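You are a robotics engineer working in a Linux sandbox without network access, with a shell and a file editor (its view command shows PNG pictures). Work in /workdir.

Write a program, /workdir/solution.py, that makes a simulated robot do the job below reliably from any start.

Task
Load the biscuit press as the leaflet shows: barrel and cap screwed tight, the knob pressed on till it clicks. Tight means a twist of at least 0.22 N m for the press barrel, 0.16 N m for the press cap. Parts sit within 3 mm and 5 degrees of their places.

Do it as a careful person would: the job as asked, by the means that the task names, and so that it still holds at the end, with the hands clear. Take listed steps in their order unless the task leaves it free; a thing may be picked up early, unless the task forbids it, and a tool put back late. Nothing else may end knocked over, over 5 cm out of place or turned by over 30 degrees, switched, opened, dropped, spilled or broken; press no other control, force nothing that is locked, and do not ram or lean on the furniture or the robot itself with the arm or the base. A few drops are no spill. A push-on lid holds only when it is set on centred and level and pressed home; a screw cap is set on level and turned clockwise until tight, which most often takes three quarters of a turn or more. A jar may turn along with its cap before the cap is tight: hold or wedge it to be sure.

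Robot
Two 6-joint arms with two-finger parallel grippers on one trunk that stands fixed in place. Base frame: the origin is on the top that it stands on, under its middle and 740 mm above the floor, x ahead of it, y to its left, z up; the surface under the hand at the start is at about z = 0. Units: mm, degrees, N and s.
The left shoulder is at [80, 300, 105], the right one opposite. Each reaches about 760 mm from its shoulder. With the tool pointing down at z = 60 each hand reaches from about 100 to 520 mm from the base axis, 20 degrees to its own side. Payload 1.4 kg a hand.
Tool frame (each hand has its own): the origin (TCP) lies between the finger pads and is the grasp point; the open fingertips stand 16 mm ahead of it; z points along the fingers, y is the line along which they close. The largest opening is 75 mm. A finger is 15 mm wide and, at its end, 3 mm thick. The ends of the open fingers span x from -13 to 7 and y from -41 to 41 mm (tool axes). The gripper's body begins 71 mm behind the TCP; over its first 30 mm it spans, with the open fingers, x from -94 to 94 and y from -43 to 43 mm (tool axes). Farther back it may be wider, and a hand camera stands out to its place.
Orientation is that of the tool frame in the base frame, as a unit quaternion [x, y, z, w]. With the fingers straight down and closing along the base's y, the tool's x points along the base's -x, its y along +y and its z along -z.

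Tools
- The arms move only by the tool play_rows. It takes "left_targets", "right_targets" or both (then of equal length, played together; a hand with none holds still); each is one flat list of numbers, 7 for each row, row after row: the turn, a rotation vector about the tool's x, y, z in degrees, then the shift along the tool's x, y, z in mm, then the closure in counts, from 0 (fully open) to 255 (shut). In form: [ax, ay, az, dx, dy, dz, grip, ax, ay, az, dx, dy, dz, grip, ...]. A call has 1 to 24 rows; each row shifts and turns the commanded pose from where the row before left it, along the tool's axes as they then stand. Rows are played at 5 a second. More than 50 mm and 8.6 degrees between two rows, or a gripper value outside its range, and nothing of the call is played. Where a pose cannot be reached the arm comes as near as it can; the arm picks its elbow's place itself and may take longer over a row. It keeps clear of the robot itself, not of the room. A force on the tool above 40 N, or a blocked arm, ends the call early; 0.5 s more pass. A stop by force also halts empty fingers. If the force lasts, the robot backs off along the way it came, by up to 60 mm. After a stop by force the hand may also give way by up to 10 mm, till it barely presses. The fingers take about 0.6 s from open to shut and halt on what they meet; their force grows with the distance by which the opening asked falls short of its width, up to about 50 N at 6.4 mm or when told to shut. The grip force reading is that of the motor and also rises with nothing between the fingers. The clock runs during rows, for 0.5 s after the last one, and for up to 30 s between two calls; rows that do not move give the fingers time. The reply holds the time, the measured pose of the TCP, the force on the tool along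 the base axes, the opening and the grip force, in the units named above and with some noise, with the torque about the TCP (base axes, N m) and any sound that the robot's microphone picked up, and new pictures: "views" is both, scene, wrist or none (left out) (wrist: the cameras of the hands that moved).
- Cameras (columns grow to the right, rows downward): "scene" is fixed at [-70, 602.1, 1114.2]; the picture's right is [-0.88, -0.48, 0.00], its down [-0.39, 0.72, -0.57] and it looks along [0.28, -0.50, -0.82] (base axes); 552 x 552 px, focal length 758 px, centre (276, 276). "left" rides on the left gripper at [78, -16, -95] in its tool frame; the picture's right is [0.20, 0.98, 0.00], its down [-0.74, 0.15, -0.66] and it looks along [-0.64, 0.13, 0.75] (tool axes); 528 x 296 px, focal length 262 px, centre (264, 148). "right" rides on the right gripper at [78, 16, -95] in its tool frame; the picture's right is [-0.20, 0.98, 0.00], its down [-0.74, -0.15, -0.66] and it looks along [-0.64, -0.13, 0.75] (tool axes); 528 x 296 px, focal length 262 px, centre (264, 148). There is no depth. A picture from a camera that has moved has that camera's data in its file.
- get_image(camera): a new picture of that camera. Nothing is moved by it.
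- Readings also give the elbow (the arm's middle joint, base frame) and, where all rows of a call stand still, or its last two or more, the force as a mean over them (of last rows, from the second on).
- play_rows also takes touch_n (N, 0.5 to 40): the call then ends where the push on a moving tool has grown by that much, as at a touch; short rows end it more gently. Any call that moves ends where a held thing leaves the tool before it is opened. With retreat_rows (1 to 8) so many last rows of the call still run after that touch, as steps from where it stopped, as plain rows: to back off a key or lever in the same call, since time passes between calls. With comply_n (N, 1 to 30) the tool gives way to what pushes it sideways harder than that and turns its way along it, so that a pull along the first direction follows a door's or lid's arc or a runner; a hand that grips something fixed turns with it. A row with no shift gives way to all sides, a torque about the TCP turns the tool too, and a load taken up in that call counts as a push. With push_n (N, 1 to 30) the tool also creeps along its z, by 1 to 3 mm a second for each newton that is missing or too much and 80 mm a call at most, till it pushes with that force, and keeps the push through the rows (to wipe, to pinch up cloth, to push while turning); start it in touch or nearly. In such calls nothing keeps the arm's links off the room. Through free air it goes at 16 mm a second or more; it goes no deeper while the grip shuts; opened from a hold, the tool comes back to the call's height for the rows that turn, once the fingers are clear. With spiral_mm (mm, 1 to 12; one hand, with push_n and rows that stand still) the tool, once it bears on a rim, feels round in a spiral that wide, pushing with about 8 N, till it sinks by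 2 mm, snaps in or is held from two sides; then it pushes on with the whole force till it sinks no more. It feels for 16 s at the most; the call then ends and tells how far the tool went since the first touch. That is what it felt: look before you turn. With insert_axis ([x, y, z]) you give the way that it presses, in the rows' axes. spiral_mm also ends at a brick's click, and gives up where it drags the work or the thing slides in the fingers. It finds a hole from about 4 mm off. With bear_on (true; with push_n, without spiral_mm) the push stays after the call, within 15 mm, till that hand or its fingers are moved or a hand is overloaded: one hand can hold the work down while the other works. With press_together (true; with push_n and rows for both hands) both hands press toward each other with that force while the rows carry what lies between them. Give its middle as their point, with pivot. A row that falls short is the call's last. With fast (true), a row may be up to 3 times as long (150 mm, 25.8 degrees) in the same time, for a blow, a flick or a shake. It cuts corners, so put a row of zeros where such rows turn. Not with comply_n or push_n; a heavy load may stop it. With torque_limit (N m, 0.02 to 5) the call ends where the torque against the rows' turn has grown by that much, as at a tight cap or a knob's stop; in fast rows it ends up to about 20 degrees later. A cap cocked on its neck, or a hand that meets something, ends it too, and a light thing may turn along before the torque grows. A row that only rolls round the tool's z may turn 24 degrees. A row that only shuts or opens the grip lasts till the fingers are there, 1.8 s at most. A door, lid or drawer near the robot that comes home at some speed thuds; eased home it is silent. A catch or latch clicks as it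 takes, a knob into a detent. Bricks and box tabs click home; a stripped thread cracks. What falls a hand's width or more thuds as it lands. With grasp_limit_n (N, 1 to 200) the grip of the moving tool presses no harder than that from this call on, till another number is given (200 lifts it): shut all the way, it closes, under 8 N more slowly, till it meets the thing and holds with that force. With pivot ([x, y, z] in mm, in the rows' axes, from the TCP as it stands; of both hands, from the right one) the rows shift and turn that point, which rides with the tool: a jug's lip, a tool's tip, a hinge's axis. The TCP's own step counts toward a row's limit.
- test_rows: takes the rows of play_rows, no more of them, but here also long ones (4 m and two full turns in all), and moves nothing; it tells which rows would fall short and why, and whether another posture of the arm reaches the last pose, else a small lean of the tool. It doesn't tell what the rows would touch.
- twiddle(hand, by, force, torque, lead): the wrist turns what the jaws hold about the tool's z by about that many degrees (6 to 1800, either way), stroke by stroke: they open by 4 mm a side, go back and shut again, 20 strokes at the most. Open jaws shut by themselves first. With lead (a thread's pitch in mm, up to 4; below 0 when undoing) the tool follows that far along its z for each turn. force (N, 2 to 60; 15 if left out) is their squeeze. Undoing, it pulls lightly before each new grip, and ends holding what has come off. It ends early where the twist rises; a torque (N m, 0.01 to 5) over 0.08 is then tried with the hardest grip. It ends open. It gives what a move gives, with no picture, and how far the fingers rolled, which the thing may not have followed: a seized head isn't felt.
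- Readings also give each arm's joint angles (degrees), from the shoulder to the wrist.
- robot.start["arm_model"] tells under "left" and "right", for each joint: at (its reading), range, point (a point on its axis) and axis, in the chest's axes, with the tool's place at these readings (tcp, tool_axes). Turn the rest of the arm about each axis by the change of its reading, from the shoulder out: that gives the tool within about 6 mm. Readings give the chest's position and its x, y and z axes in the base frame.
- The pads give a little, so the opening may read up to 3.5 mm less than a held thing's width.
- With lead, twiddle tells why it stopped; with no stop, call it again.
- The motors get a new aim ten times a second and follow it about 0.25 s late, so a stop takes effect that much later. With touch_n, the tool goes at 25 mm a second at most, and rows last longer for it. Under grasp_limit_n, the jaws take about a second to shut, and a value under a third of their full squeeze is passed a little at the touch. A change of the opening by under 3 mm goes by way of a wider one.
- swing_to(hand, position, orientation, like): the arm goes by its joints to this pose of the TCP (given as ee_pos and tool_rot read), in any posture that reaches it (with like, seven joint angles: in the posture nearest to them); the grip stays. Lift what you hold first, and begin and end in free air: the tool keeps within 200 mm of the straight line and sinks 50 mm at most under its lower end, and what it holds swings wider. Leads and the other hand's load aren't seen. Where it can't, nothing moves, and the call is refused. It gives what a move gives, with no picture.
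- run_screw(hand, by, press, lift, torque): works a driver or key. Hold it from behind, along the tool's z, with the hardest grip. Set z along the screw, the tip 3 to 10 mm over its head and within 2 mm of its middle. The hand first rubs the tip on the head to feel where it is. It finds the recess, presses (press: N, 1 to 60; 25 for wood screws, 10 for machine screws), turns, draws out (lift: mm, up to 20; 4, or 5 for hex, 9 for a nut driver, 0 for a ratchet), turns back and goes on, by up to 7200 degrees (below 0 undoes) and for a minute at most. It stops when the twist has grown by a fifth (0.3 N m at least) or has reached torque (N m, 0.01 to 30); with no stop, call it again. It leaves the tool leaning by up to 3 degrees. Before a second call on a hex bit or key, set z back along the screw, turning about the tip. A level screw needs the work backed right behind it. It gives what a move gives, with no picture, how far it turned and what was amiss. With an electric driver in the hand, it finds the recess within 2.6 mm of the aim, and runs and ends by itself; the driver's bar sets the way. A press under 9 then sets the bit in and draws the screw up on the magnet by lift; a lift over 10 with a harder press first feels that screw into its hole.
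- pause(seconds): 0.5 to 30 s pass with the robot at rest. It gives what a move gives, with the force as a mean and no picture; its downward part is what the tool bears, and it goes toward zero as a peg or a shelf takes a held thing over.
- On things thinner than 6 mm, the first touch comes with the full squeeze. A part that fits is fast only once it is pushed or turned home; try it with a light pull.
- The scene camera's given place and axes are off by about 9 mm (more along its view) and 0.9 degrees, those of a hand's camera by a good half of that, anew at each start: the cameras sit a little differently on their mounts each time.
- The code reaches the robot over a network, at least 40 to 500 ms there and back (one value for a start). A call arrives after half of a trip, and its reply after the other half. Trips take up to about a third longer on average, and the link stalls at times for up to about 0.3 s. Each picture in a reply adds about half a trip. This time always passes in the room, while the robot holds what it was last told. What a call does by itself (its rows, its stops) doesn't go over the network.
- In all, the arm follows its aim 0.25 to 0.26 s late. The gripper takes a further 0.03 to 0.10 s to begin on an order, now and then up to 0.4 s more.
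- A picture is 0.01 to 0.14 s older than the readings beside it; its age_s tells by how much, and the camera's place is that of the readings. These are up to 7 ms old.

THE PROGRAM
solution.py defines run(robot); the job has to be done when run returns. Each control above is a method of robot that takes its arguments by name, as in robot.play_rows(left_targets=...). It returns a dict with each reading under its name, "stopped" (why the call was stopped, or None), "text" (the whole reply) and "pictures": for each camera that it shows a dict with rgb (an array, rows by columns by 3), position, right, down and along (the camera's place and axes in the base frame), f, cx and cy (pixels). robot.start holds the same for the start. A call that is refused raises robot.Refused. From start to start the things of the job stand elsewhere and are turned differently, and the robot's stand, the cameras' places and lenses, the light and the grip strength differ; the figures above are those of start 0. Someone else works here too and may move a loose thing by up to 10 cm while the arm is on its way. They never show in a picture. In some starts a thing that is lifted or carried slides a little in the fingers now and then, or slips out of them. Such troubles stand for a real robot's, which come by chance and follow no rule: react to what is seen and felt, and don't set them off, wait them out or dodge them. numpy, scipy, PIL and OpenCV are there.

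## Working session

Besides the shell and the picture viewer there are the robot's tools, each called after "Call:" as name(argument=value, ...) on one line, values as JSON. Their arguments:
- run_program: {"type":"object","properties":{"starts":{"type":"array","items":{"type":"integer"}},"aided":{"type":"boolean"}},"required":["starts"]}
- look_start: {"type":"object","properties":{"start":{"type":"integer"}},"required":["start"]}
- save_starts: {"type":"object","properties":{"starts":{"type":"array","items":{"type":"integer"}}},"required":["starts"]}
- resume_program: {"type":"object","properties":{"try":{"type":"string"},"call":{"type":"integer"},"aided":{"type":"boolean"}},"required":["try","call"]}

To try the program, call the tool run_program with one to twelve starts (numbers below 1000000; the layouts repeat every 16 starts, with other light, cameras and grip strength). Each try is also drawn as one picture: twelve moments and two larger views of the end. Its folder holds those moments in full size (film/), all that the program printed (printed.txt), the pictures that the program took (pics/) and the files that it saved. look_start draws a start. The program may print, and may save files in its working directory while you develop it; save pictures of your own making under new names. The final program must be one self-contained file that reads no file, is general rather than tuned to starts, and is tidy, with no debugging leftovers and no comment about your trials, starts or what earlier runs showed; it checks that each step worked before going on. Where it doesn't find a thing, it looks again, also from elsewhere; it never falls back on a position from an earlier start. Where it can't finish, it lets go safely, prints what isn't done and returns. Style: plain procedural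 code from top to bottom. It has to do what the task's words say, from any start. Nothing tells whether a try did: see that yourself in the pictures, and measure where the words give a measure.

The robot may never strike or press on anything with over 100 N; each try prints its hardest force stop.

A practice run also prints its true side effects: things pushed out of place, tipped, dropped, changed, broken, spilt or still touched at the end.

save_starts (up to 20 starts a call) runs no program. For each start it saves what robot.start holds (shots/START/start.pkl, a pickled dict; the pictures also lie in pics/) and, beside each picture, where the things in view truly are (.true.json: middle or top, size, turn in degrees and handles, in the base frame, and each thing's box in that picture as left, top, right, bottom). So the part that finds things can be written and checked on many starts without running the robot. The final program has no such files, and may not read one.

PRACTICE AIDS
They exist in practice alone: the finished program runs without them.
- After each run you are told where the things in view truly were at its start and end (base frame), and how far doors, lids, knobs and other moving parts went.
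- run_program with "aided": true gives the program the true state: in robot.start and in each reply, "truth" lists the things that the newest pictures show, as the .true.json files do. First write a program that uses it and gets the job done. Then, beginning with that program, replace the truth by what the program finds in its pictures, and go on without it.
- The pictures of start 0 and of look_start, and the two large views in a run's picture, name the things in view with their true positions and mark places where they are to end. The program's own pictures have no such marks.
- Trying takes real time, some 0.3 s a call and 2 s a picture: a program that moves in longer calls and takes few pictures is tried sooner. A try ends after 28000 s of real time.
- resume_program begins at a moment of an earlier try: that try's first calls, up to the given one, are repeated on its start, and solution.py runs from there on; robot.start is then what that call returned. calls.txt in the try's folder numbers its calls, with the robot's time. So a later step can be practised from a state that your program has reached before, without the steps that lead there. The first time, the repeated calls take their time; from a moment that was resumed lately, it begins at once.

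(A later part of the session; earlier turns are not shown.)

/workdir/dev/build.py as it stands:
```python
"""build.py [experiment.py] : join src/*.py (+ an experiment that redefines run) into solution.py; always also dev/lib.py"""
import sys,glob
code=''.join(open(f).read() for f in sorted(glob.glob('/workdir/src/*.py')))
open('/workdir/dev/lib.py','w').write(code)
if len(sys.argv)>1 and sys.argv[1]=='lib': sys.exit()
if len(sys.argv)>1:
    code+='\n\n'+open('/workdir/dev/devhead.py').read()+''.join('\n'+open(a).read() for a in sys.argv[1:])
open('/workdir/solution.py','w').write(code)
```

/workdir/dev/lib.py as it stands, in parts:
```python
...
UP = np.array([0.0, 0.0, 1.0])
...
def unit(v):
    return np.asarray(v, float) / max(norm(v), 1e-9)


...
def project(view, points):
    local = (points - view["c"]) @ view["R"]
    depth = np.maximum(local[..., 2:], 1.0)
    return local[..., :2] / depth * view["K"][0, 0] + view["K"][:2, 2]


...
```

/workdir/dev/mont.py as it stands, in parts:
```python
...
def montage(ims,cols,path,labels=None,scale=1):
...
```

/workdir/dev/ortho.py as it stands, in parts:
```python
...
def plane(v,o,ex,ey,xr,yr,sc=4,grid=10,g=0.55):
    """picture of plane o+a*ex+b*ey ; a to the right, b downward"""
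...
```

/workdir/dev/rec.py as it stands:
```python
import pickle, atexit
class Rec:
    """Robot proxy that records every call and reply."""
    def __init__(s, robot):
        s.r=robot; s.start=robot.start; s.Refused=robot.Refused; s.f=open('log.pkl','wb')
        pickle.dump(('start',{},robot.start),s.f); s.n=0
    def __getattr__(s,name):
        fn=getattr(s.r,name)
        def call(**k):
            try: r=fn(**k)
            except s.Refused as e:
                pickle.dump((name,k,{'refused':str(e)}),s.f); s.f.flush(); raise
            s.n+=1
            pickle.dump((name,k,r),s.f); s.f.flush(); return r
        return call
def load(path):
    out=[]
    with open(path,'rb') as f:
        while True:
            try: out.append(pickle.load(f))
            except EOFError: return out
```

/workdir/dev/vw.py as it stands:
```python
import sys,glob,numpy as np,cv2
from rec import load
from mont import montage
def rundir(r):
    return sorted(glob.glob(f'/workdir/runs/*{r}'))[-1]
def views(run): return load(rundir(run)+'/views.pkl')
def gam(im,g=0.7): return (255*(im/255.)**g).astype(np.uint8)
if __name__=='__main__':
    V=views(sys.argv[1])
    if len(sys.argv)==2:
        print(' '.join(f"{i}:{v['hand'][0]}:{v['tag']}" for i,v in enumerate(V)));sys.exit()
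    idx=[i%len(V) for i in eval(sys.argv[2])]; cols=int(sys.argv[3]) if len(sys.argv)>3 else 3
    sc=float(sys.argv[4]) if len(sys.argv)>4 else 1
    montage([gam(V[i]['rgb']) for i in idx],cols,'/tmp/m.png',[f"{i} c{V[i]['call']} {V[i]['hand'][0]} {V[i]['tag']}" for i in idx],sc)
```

View /workdir/start0/pics/000_scene.png

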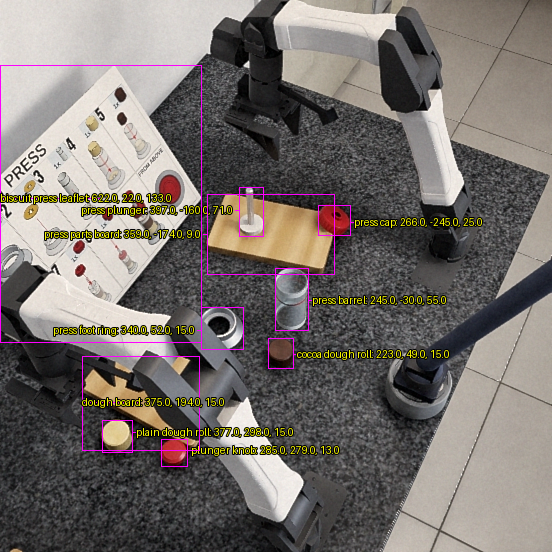

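```bash
cd /workdir/dev; python3 vw.py 006_start3; python3 vw.py 006_start3 "[16,18,22,24,29,30,31,32,41,42,43,53]" 3 1; cat mont.py ortho.py kin.py cover.py
```

```text
0:l:survey 1:r:survey 2:l:survey 3:l:survey 4:l:survey 5:l:survey 6:l:survey 7:l:survey 8:l:survey 9:r:survey 10:r:survey 11:r:survey 12:r:survey 13:r:survey 14:r:survey 15:r:survey 16:l:self 17:r:finger-125 18:l:self 19:r:finger-35 20:l:self 21:r:finger55 22:l:self 23:r:finger-125 24:l:self 25:r:finger-35 26:l:self 27:r:finger55 28:l:knobfar 29:l:knobnear 30:l:knobat 31:l:knobshut 32:l:knobself 33:r:knob 34:l:knobself 35:r:knob 36:l:knobself 37:r:knob 38:l:knobself 39:r:knob 40:l:ringfar 41:l:ringnear 42:l:ringat 43:l:ringshut 44:l:ringself 45:r:ring 46:l:ringself 47:r:ring 48:l:ringself 49:r:ring 50:l:ringself 51:r:ring 52:l:cocoafar 53:l:cocoanear 54:l:cocoaat 55:l:cocoashut 56:l:cocoaself 57:r:cocoa 58:l:cocoaself 59:r:cocoa 60:l:cocoaself 61:r:cocoa 62:l:cocoaself 63:r:cocoa 64:r:capfar 65:r:capnear 66:r:capat 67:r:capshut 68:r:capself 69:l:cap 70:r:capself 71:l:cap 72:r:capself 73:l:cap 74:r:capself 75:l:cap 76:r:plungerfar 77:r:plungernear 78:r:plungerat 79:r:plungershut 80:r:plungerself 81:l:plunger 82:r:plungerself 83:l:plunger 84:r:plungerself 85:l:plunger 86:r:plungerself 87:l:plunger 88:r:barrelfar
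import sys,numpy as np,cv2
from rec import load
def pics(run):
    out=[]
    for i,(n,k,r) in enumerate(load(f'/workdir/runs/{run}/log.pkl')):
        for c,p in (r.get('pictures') or {}).items(): out.append((i,c,p,r))
    return out
def montage(ims,cols,path,labels=None,scale=1):
    ims=[cv2.resize(np.ascontiguousarray(i),None,fx=scale,fy=scale,interpolation=cv2.INTER_CUBIC if scale>1 else cv2.INTER_AREA) for i in ims]
    h=max(i.shape[0] for i in ims);w=max(i.shape[1] for i in ims)
    rows=(len(ims)+cols-1)//cols
    W=np.zeros((rows*h,cols*w,3),np.uint8)
    for j,i in enumerate(ims):
        i=i.copy()
        if labels: cv2.putText(i,str(labels[j]),(4,14),0,0.5,(0,255,0),1)
        W[j//cols*h:j//cols*h+i.shape[0],j%cols*w:j%cols*w+i.shape[1]]=i
    cv2.imwrite(path,W[:,:,::-1])
if __name__=='__main__':
    P=pics(sys.argv[1]); idx=eval(sys.argv[2]); cols=int(sys.argv[3]) if len(sys.argv)>3 else 3
    sc=float(sys.argv[4]) if len(sys.argv)>4 else 1
    montage([P[i][2]['rgb'] for i in idx],cols,'/tmp/m.png',[f'{i} c{P[i][0]} {P[i][1]}' for i in idx],sc)
from lib import *
from vw import *
def plane(v,o,ex,ey,xr,yr,sc=4,grid=10,g=0.55):
    """picture of plane o+a*ex+b*ey ; a to the right, b downward"""
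    A,B=np.meshgrid(np.arange(xr[0],xr[1],1/sc),np.arange(yr[0],yr[1],1/sc))
    uv=project(v,o+A[...,None]*ex+B[...,None]*ey).astype(np.float32)
    im=cv2.remap(gam(v['rgb'],g),uv[...,0],uv[...,1],cv2.INTER_CUBIC)
    ov=im.copy()
    for a in range(int(np.ceil(xr[0]/grid))*grid,xr[1],grid):
        x=int((a-xr[0])*sc);cv2.line(ov,(x,0),(x,9999),(0,255,255) if a else (255,0,255),1)
    for b in range(int(np.ceil(yr[0]/grid))*grid,yr[1],grid):
        y=int((b-yr[0])*sc);cv2.line(ov,(0,y),(9999,y),(0,255,255) if b else (255,0,255),1)
    im=cv2.addWeighted(im,0.7,ov,0.3,0)
    for a in range(int(np.ceil(xr[0]/20))*20,xr[1],20): cv2.putText(im,str(a),(int((a-xr[0])*sc)-8,12),0,0.4,(0,90,255),1)
    for b in range(int(np.ceil(yr[0]/20))*20,yr[1],20): cv2.putText(im,str(b),(0,int((b-yr[0])*sc)+4),0,0.4,(0,90,255),1)
    return im
if __name__=='__main__':
    V=views('006_start3');ims=[]
    for s,o,ax,off in ((24,25,0,[0,0,0]),(16,17,1,[-60,0,0]),(22,23,1,[-5,0,0]),(20,21,1,[10,0,0])):
        p,R=V[s]['p'],V[s]['tool'];print(R.T@(V[o]['c']-p))
        ims.append(plane(V[o],p+R@off,R[:,ax],R[:,2],(-110,100),(-140,25),3.6))
    montage(ims,2,'/tmp/m.png')
import numpy as np
from scipy.spatial.transform import Rotation as Rot
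def rot(v): return Rot.from_rotvec(np.radians(v)).as_matrix()
LO=np.array([-148,-88,2,-88,2,-118.]);HI=np.array([173,118,175,88,178,118.])
SG={'left':-1,'right':1}
def ik(h,p,R):
    s=SG[h]
    W=p+R@np.array([-44,0,-166.3])-np.array([60,-300*s,105])
    yaw=np.arctan2(W[1],W[0]); Rz=rot([0,0,np.degrees(yaw)])
    Rl=Rz.T@R; z=Rl[:,2]
    pitch=np.arctan2(-z[0],-z[2])  # rotation about +y from straight down
    side=np.arcsin(np.clip(z[1],-1,1))
    R5=rot([0,np.degrees(pitch),0])@rot([np.degrees(side),0,0])
    E=R5.T@Rl@np.diag([-1,1,-1.])
    roll=np.arctan2(E[1,0],E[0,0])
    r=np.hypot(W[0],W[1])-20+74*np.sin(pitch); zz=W[2]+74*np.cos(pitch)
    L1,L2=264,np.hypot(245,60)
    c=(r*r+zz*zz-L1*L1-L2*L2)/(2*L1*L2)
    if abs(c)>1: return None
    e=np.arccos(c); q2=np.arctan2(r,zz)-np.arctan2(L2*np.sin(e),L1+L2*np.cos(e))
    q3=np.degrees(e)-np.degrees(np.arctan2(245,60))+90
    q2=np.degrees(q2)
    q4=np.degrees(pitch)-q2-(q3-90)+90
    return np.array([s*np.degrees(yaw),q2,q3,q4,90-s*np.degrees(side),-s*np.degrees(roll)])
def margin(h,p,R):
    q=ik(h,p,R)
    return -99 if q is None else min((q-LO).min(),(HI-q).min())
DOWN=np.diag([-1,1,-1.])
if __name__=='__main__':
    import pickle
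    np.set_printoptions(precision=2,suppress=True,linewidth=160)
    d=pickle.load(open(f'../shots/11/start.pkl','rb'))
    for h in SG:
        print(ik(h,np.array(d[h+'_ee_pos']),Rot.from_quat(d[h+'_tool_rot']).as_matrix()),d[h+'_joint angles'])
    for pitch in (-45,-30,-15,0,10,20,30,45,60,90):
        print('pitch outward',pitch)
        print('     ',' '.join(f'{r:4d}' for r in range(100,651,50)))
        for z in (20,80,120,150,180,210,250,300):
            print(f'{z:4d} ',' '.join(f"{margin('left',np.array([60+r,300,z]),rot([0,-pitch,0])@DOWN):4.0f}" for r in range(100,651,50)))
def fk(h,q,frames=False):
    s=SG[h]
    P=np.array([[60,0,0],[80,0,105],[80,0,369],[325,0,429],[325,0,355],[325,0,355.]])+[0,-300*s,0]
    A=np.array([[0,0,s],[0,1,0],[0,1,0],[0,1,0],[-s,0,0],[0,0,-s]],float)
    d=np.asarray(q)-[0,0,90,90,90,0]
    R=np.eye(3);t=np.zeros(3);F=[]
    for i in range(6):
        F.append((R@P[i]+t,R@A[i]))
        E=rot(A[i]*d[i]); t=t+R@(P[i]-E@P[i]); R=R@E
    p=R@np.array([281,-300*s,188.7])+t
    return (p,R@DOWN,F) if frames else (p,R@DOWN)
from lib import *
import pickle
class R0: start=pickle.load(open('../shots/0/start.pkl','rb'))
begin(R0)
def mk(h,x,y,z,b):
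    s=SIDE[h];p=np.array([x,s*y,z]);az=bearing_of(p-foot(h))
    for lean in range(0,40,2):
        R=rot([0,0,az])@rot([0,-lean,0])@rot([0,0,s*b-az])@DOWN
        q=inverse(h,p,R)
        if joint_room(q)>=5: break
    else: return None
    c,Rm=mount(h,ERROR_MEAN)
    return dict(c=p+R@c,R=R@Rm,K=np.array([[261.5,0,263.5],[0,261.5,147.5],[0,0,1]]),q=q,lean=lean)
X,Y=np.meshgrid(np.arange(70,520,15),np.arange(-470,471,15),indexing='ij')
valid=~((X<150)&(abs(abs(Y)-300)<90))
def vis(v):
    out=1
    for z,dx in ((0,0),(45,0)):
        P=np.stack([X,Y,X*0+z],-1);uv=project(v,P)
        ok=(uv[...,0]>25)&(uv[...,0]<503)&(uv[...,1]>20)&(uv[...,1]<276)&~(abs(uv[...,0]-264)<(uv[...,1]-90)*0.9)
        out=out*ok
    d=np.linalg.norm(P-v['c'],axis=-1)
    return out*np.clip((520-d)/150,0,1)
C=[]
for x in range(170,341,20):
  for y in range(130,421,30):
    for b in range(-170,171,15):
        l=mk('left',x,y,180,b)
        if l is None or l['lean']>16 or l['c'][1]<90: continue
        r=mk('right',x,y,180,b); C.append(((x,y,b,l['lean']),vis(l)+vis(r)))
print(len(C))
sel=[];n=7
def val(t): return (valid*(1-np.exp(-t/1.0))).sum()/valid.sum()
for it in range(n*4):
    if len(sel)==n: sel.pop(0)
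    t=sum(s[1] for s in sel)
    sel.append(max(C,key=lambda c:val(t+c[1])))
t=sum(s[1] for s in sel);print([s[0] for s in sel],val(t))
for row,ok in zip(t[::-2,::-2],valid[::-2,::-2]): print(''.join(str(min(9,int(a+.5))) if o else ' ' for a,o in zip(row,ok)))
```

View /tmp/m.png

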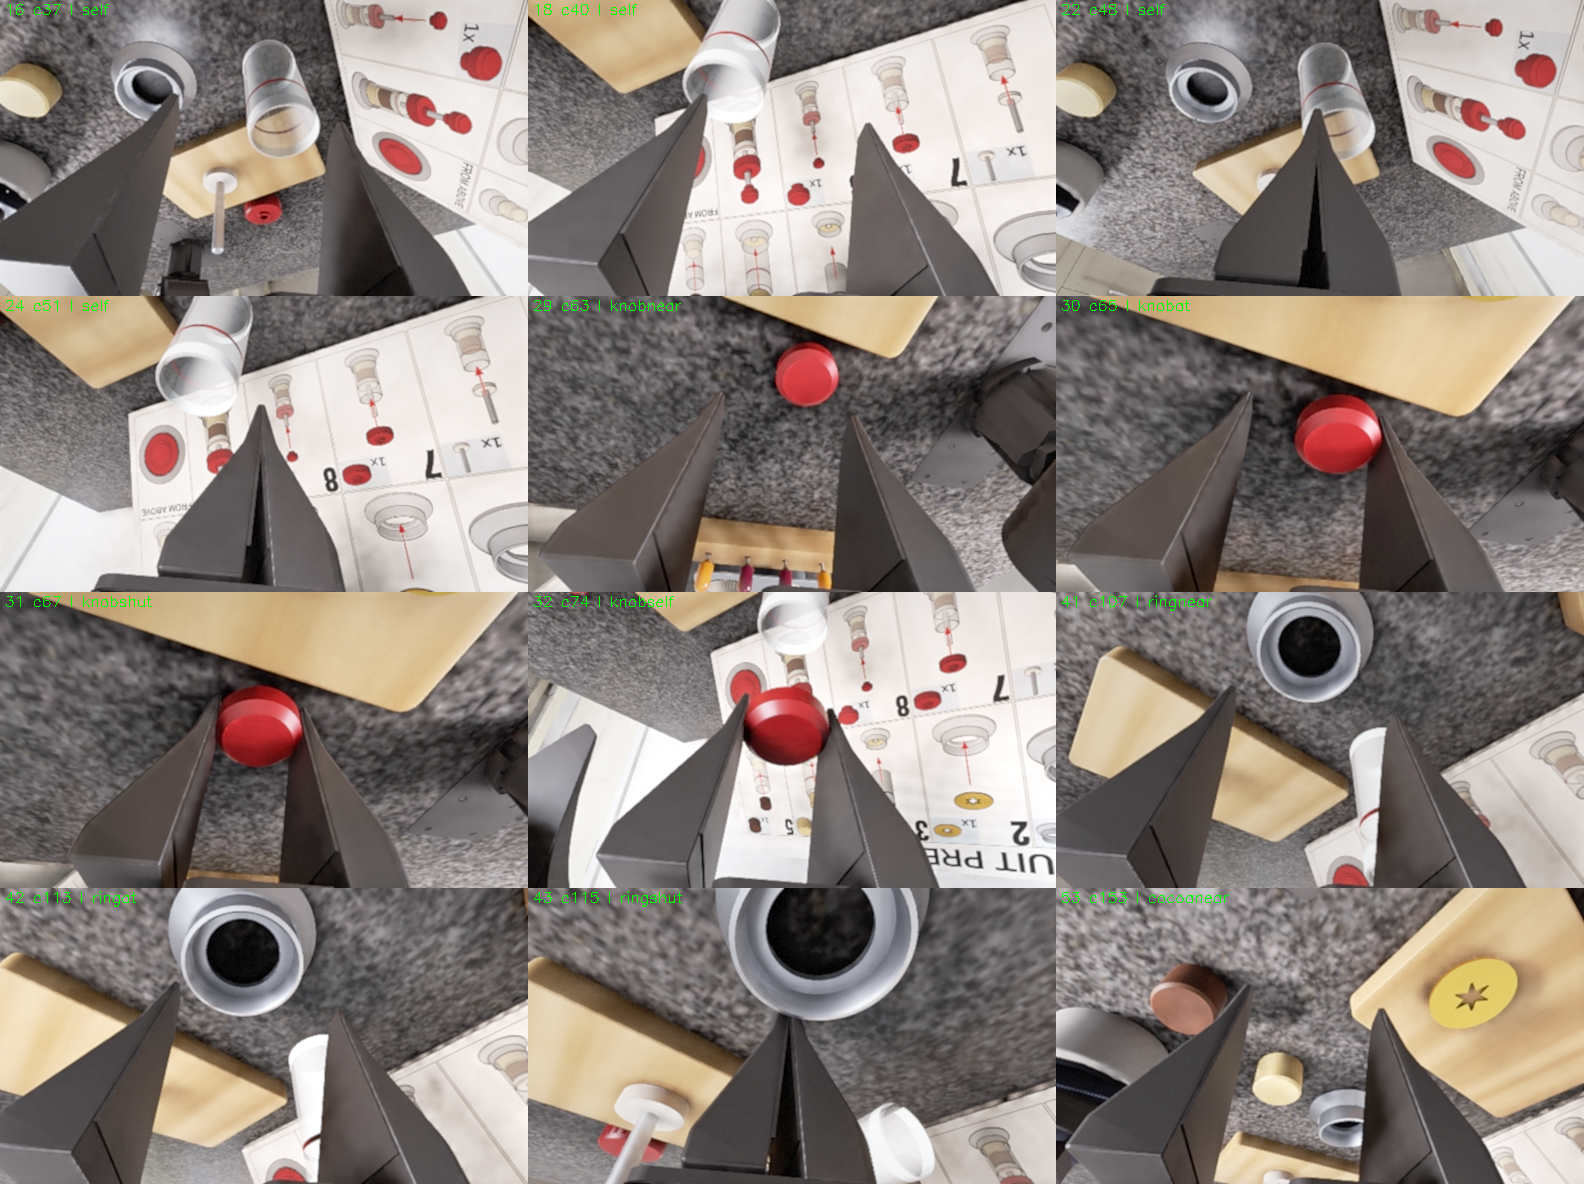

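```bash
cd /workdir; python3 - <<'E'
import json,glob
d=json.load(open('shots/3/pics/000_scene.true.json'))
for t in (d if isinstance(d,list) else d.get('things',d)): print(t)
E
ls shots/3 shots/3/pics runs/006_start3 | head -40
python3 - <<'E'
import json,glob
for s in range(16):
    T={}
    for f in glob.glob(f'/workdir/shots/{s}/pics/*.true.json'):
        d=json.load(open(f))
        for t in (d if isinstance(d,list) else d.get('things',d)): T[t['name']]=t
    print(s,' '.join(f"{n.split()[-1][:4] if 'roll' not in n and 'board' not in n else n[:3]+n.split()[-1][0]}{[int(x) for x in (t.get('middle') or t.get('top') or t.get('center'))]}".replace(' ','') for n,t in sorted(T.items()) if any(k in n for k in ('press','dough','star','knob'))))
E
```

```text
{'name': 'press foot ring', 'centre': [243.0, 10.0, 15.0], 'size': [82.0, 82.0, 30.0], 'yaw': 44.0, 'tilt': 0, 'foot_top_z': [0.0, 30.0], 'box': [241, 216, 294, 268]}
{'name': 'star disc', 'centre': [201.0, 213.0, 31.0], 'size': [50.0, 50.0, 2.0], 'yaw': -98.0, 'tilt': 0, 'foot_top_z': [30.0, 32.0], 'box': [113, 241, 147, 274]}
{'name': 'plain dough roll', 'centre': [140.0, 60.0, 15.0], 'size': [42.0, 42.0, 30.0], 'yaw': -176.0, 'tilt': 0, 'foot_top_z': [0.0, 30.0], 'box': [216, 289, 245, 320]}
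{'name': 'cocoa dough roll', 'centre': [100.0, 178.0, 15.0], 'size': [42.0, 42.0, 30.0], 'yaw': -32.0, 'tilt': 0, 'foot_top_z': [0.0, 30.0], 'box': [134, 312, 165, 342]}
{'name': 'press plunger', 'centre': [233.0, -136.0, 71.0], 'size': [44.0, 44.0, 105.0], 'yaw': 47.0, 'tilt': 0, 'foot_top_z': [18.0, 123.0], 'box': [349, 229, 379, 264]}
{'name': 'press barrel', 'centre': [354.0, -27.0, 55.0], 'size': [52.0, 52.0, 110.0], 'yaw': -19.0, 'tilt': 0, 'foot_top_z': [0.0, 110.0], 'box': [278, 131, 315, 190]}
{'name': 'press cap', 'centre': [246.0, -251.0, 12.0], 'size': [60.0, 60.0, 24.0], 'yaw': -43.0, 'tilt': 0, 'foot_top_z': [0.0, 24.0], 'box': [418, 227, 459, 267]}
{'name': 'plunger knob', 'centre': [220.0, 303.0, 13.0], 'size': [38.0, 38.0, 26.0], 'yaw': 15.0, 'tilt': 0, 'foot_top_z': [0.0, 27.0], 'box': [61, 231, 88, 257]}
{'name': 'dough board', 'centre': [269.0, 203.0, 15.0], 'size': [130.0, 220.0, 30.0], 'yaw': -98.0, 'tilt': 0, 'foot_top_z': [0.0, 30.0], 'box': [85, 144, 200, 295]}
{'name': 'press parts board', 'centre': [255.0, -140.0, 9.0], 'size': [130.0, 220.0, 18.0], 'yaw': -90.0, 'tilt': 0, 'foot_top_z': [0.0, 18.0], 'box': [320, 166, 410, 311]}
{'name': 'biscuit press leaflet', 'centre': [519.0, -7.0, 133.0], 'size': [420.0, 193.0, 265.0], 'yaw': -92.0, 'tilt': 0, 'foot_top_z': [0.0, 265.0], 'box': [136, 0, 449, 142]}
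{'name': 'cake feeding leaflet', 'centre': [464.0, 725.0, 133.0], 'size': [420.0, 193.0, 265.0], 'yaw': -90.0, 'tilt': 0, 'foot_top_z': [0.0, 265.0]}
runs/006_start3:
calls.txt
dev.txt
film
film.png
log.pkl
pics
printed.txt
solution.py
views.pkl

shots/3:
pics
start.pkl

shots/3/pics:
000_left.json
000_left.png
000_left.true.json
000_right.json
000_right.png
000_right.true.json
000_scene.json
000_scene.png
000_scene.true.jsonTraceback (most recent call last):
  File "<stdin>", line 7, in <module>
  File "<stdin>", line 7, in <genexpr>
TypeError: 'NoneType' object is not iterable
```

```bash
cd /workdir; python3 - <<'E'
import json,glob
SH={'press foot ring':'ring','star disc':'disc','plain dough roll':'plain','cocoa dough roll':'cocoa','press plunger':'plunger','press barrel':'barrel','press cap':'cap','plunger knob':'knob','dough board':'DB','press parts board':'PB','biscuit press leaflet':'L'}
for s in range(16):
    T={}
    for f in glob.glob(f'/workdir/shots/{s}/pics/*.true.json'):
        d=json.load(open(f))
        for t in (d if isinstance(d,list) else d.get('things',d)): T[t['name']]=t
    print(s,' '.join(f"{SH[n]}({','.join(str(int(x)) for x in T[n]['centre'][:2 if SH[n] in ('DB','PB','L') else 3])}{' t'+str(T[n]['tilt']) if T[n]['tilt'] else ''}{' y%d'%T[n]['yaw'] if SH[n] in ('DB','PB') else ''})" for n in SH if n in T))
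E
cd dev; python3 vw.py 006_start3 "[33,35,37,39,69,71,73,75,81,83,85,87]" 3 1
```

```text
0 ring(340,52,15) plain(377,298,15) cocoa(223,49,15) plunger(397,-160,71) barrel(245,-30,55) cap(266,-245,25 t29) knob(285,279,13) DB(375,194 y-90) PB(359,-174 y-76) L(622,22)
1 disc(231,102,31) plain(224,4,15) cocoa(288,207,15) plunger(366,-337,53) barrel(316,-129,55) cap(373,-27,12) knob(396,-130,13) DB(299,101 y-91) PB(305,-240 y-90) L(563,-44)
2 ring(136,69,15) disc(182,219,31) plain(245,320,21 t90) cocoa(114,192,15) plunger(374,62,53) barrel(196,-146,73) cap(90,-103,12) knob(350,-84,13) DB(250,212 y-96) PB(265,-176 y-87) L(519,30)
3 ring(243,10,15) disc(201,213,31) plain(140,60,15) cocoa(100,178,15) plunger(233,-136,71) barrel(354,-27,55) cap(246,-251,12) knob(220,303,13) DB(269,203 y-98) PB(255,-140 y-90) L(519,-7)
4 ring(364,-15,15) disc(280,138,31) plain(492,101,21 t90) cocoa(456,-92,15) plunger(207,-151,53) barrel(386,-295,55) cap(312,-132,30) knob(264,-49,13) DB(347,151 y-79) PB(355,-190 y-90) L(615,-4)
5 ring(261,52,15) disc(234,237,31) plain(336,293,33) cocoa(265,132,21 t90) plunger(414,-20,53) barrel(147,-84,55) cap(245,-269,25 t28) knob(246,-155,31) DB(301,248 y-80) PB(310,-189 y-89) L(583,36)
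6 ring(228,14,15) disc(233,206,31) plain(142,215,15) cocoa(261,118,15) plunger(158,-137,53) barrel(293,-247,55) cap(372,26,12) knob(324,-8,13 t180) DB(301,205 y-91) PB(305,-140 y-90) L(554,146)
7 ring(280,19,15) disc(281,180,31) plain(491,162,21 t90) cocoa(382,39,15) plunger(306,-191,71) barrel(442,10,26 t90) cap(215,-187,12) knob(357,-86,31) DB(348,192 y-80) PB(355,-147 y-89) L(610,30)
8 ring(315,-121,15) disc(295,88,31) plain(360,76,33) cocoa(462,-145,15) plunger(442,-391,53) barrel(305,-430,26 t90) cap(259,-222,25 t28) knob(371,-11,16 t61) DB(362,75 y-100) PB(360,-287 y-100) L(612,-22)
9 ring(334,67,15) disc(286,238,31) plain(389,-78,15) cocoa(429,-146,33) plunger(228,74,53) barrel(255,-36,55) cap(454,-242,22 t22) knob(473,141,16 t58) DB(354,234 y-94) PB(362,-177 y-75) L(619,24)
10 ring(329,139,15) disc(300,332,31) plain(462,205,15) cocoa(208,65,15) plunger(266,-112,71) barrel(447,-218,26 t90) cap(331,-33,30) knob(460,344,31) DB(368,339 y-84) PB(371,-62 y-98) L(621,122)
11 ring(428,74,15) disc(287,250,31) plain(349,354,15) cocoa(208,166,15) plunger(333,-167,71) barrel(391,-69,73) cap(312,53,12) knob(304,134,13) DB(355,250 y-90) PB(358,-103 y-71) L(619,80)
12 ring(315,47,15) disc(247,236,31) plain(452,289,21 t90) cocoa(417,-127,33) plunger(160,-75,53) barrel(179,28,55) cap(382,-226,22 t20) knob(260,148,13) DB(313,249 y-79) PB(322,-129 y-96) L(570,83)
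13 ring(414,84,15) disc(285,275,31) plain(218,127,15) cocoa(481,3,15) plunger(191,4,53) barrel(194,-71,55) cap(381,-197,12) knob(378,318,31) DB(353,278 y-87) PB(355,-90 y-90) L(610,80)
14 ring(184,-11,15) disc(249,201,31) plain(378,-41,15) cocoa(153,79,15) plunger(138,-104,53) barrel(338,-247,55) cap(194,-192,24 t26) knob(220,320,13 t180) DB(307,236 y-59) PB(305,-140 y-90) L(583,124)
15 ring(307,73,15) disc(187,250,31) plain(356,351,15) cocoa(100,-27,15) plunger(214,-162,71) barrel(361,-129,73) cap(123,65,12) knob(193,110,13 t180) DB(255,250 y-90) PB(256,-129 y-88) L(519,19)
```

View /tmp/m.png

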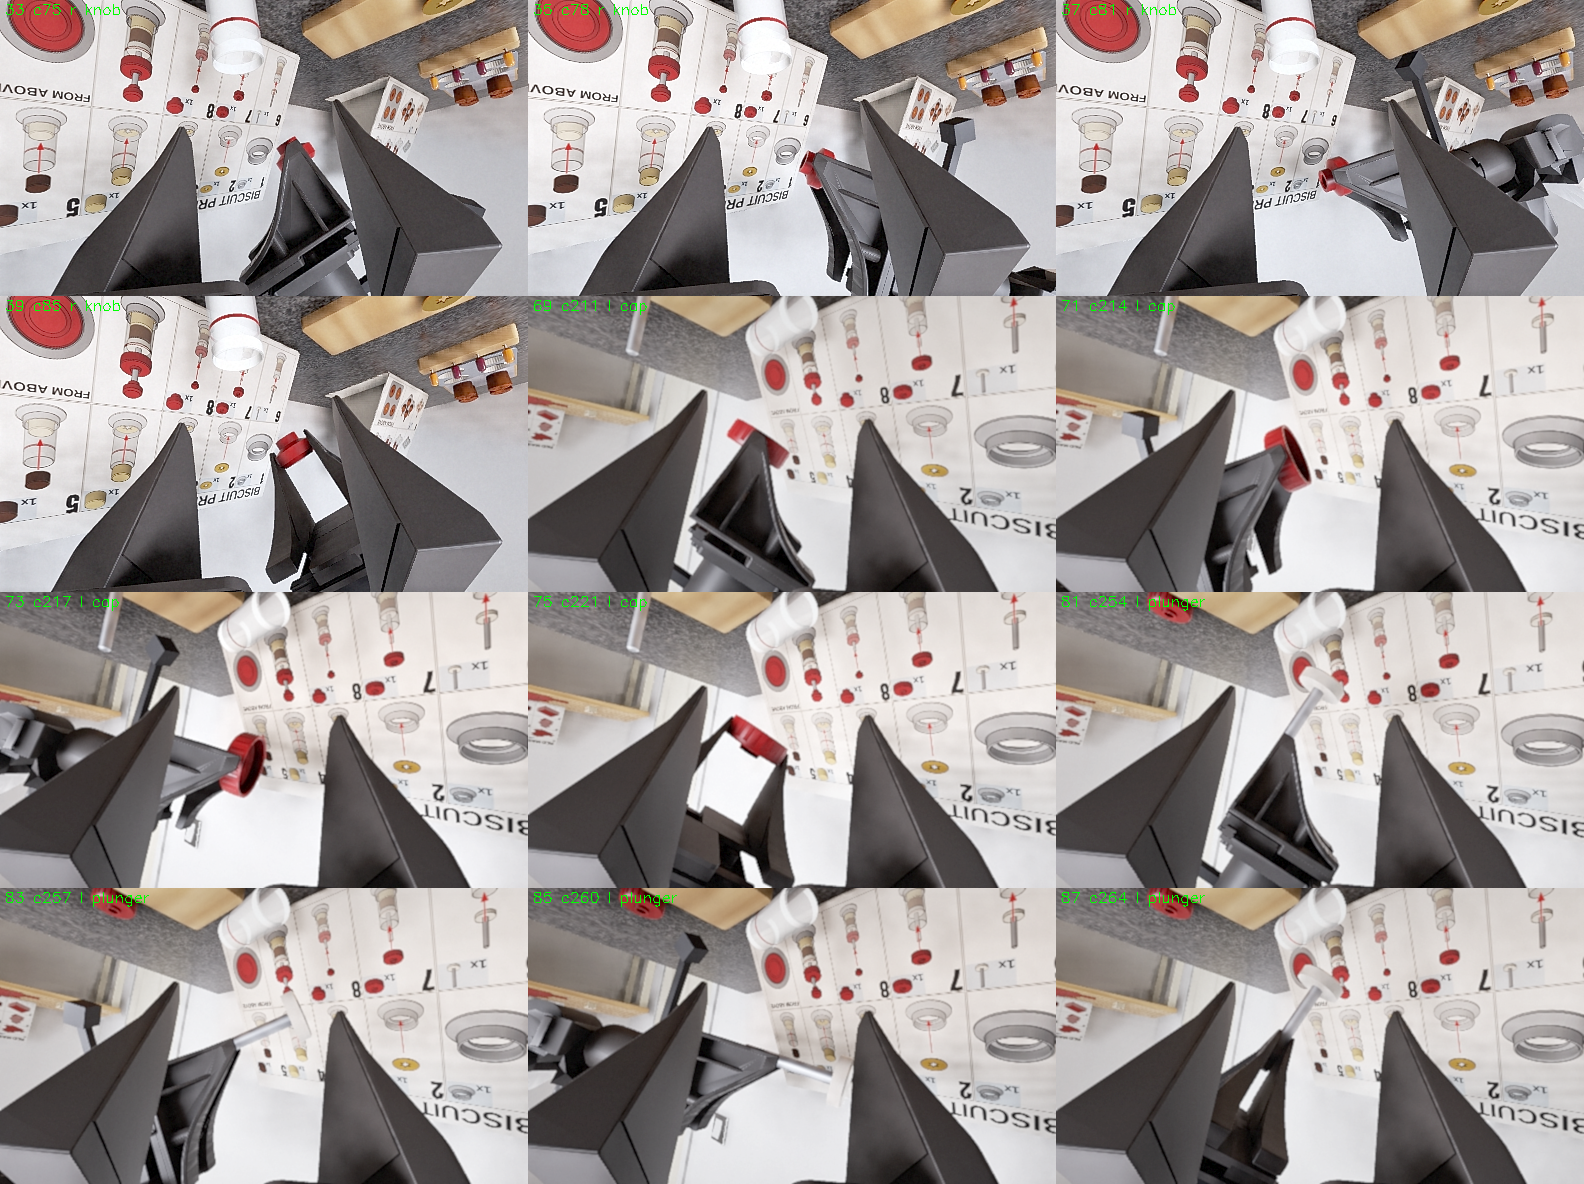

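```bash
cd /workdir/dev; cat > fing.py <<'E'
from lib import *
from vw import *
from ortho import plane
ims=[]
for run in ('007_start16','007_start18','007_start22','008_start27'):
    V=views(run)
    for h,sl in (('left',slice(2,9)),('right',slice(9,16))):
        vs=V[sl]; m=np.mean([v['rgb'].astype(float) for v in vs],0)
        v=dict(vs[0]); v['rgb']=np.clip(m*1.3,0,255).astype(np.uint8)
        p,R=v['p'],v['tool']
        print(run,h,(R.T@(v['c']-p)).round(1),v['opening'])
        ims.append(plane(v,p+R@[6.5,0,0],R[:,1],-R[:,2],(-40,40),(-30,80),4.8))
montage(ims,4,'/tmp/m.png')
E
python3 build.py lib; python3 fing.py
```

```text
007_start16 left [ 74.7 -13.4 -90.2] 0.0
007_start16 right [ 78.5  13.6 -92.7] 0.0
007_start18 left [ 77.6 -10.8 -95.8] 0.0
007_start18 right [ 82.   15.7 -96.2] 0.0
007_start22 left [ 81.1 -19.3 -94.1] 0.0
007_start22 right [ 81.8  11.2 -98.6] 0.0
008_start27 left [ 87.7 -18.2 -95.1] 0.0
008_start27 right [  79.8   18.4 -100.6] 0.0
```

View /tmp/m.png

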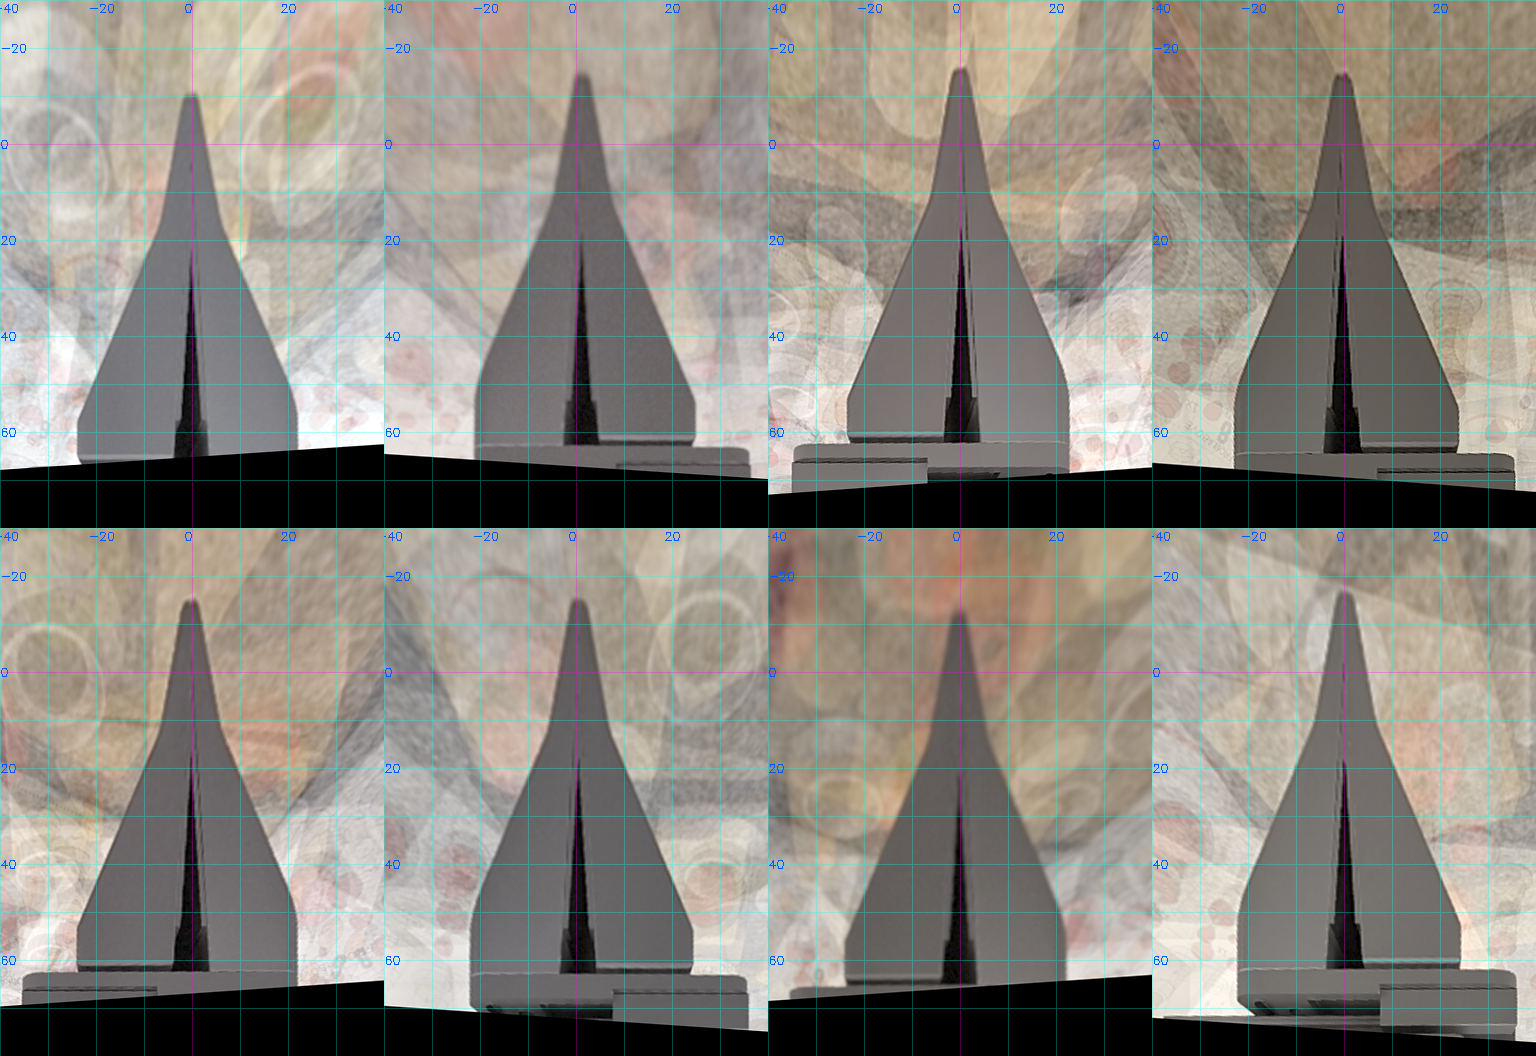

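```bash
cd /workdir/dev; cat > zoom.py <<'E'
from lib import *
from vw import *
def crop(v,P,rad,size=380,g=0.7):
    """virtual camera looking straight at P, upright"""
    z=unit(P-v['c']); x=unit(np.cross(z,UP)); y=np.cross(z,x)
    a=np.linspace(-rad,rad,size);A,B=np.meshgrid(a,a)
    uv=project(v,P+A[...,None]*x+B[...,None]*y).astype(np.float32)
    return cv2.remap(gam(v['rgb'],g),uv[...,0],uv[...,1],cv2.INTER_CUBIC),(P,x,y,z,rad,size)
if __name__=='__main__':
    V=views('006_start3');ims=[]
    for i,P,r in ((41,(243,10,15),50),(53,(243,10,15),50),(16,(243,10,15),50),(16,(354,-27,60),70),(65,(246,-251,12),40),(16,(246,-251,12),40),(77,(233,-136,70),65),(53,(201,213,31),32)):
        ims.append(crop(V[i],np.array(P,float),r)[0])
    for i,r in ((35,35),(39,35),(73,45),(83,90)):
        ims.append(crop(V[i],V[i-1]['p']+(V[i-1]['tool'][:,2]*40 if i>80 else 0),r)[0])
    montage(ims,4,'/tmp/m.png')
E
python3 zoom.py
```

```text
(no output)
```

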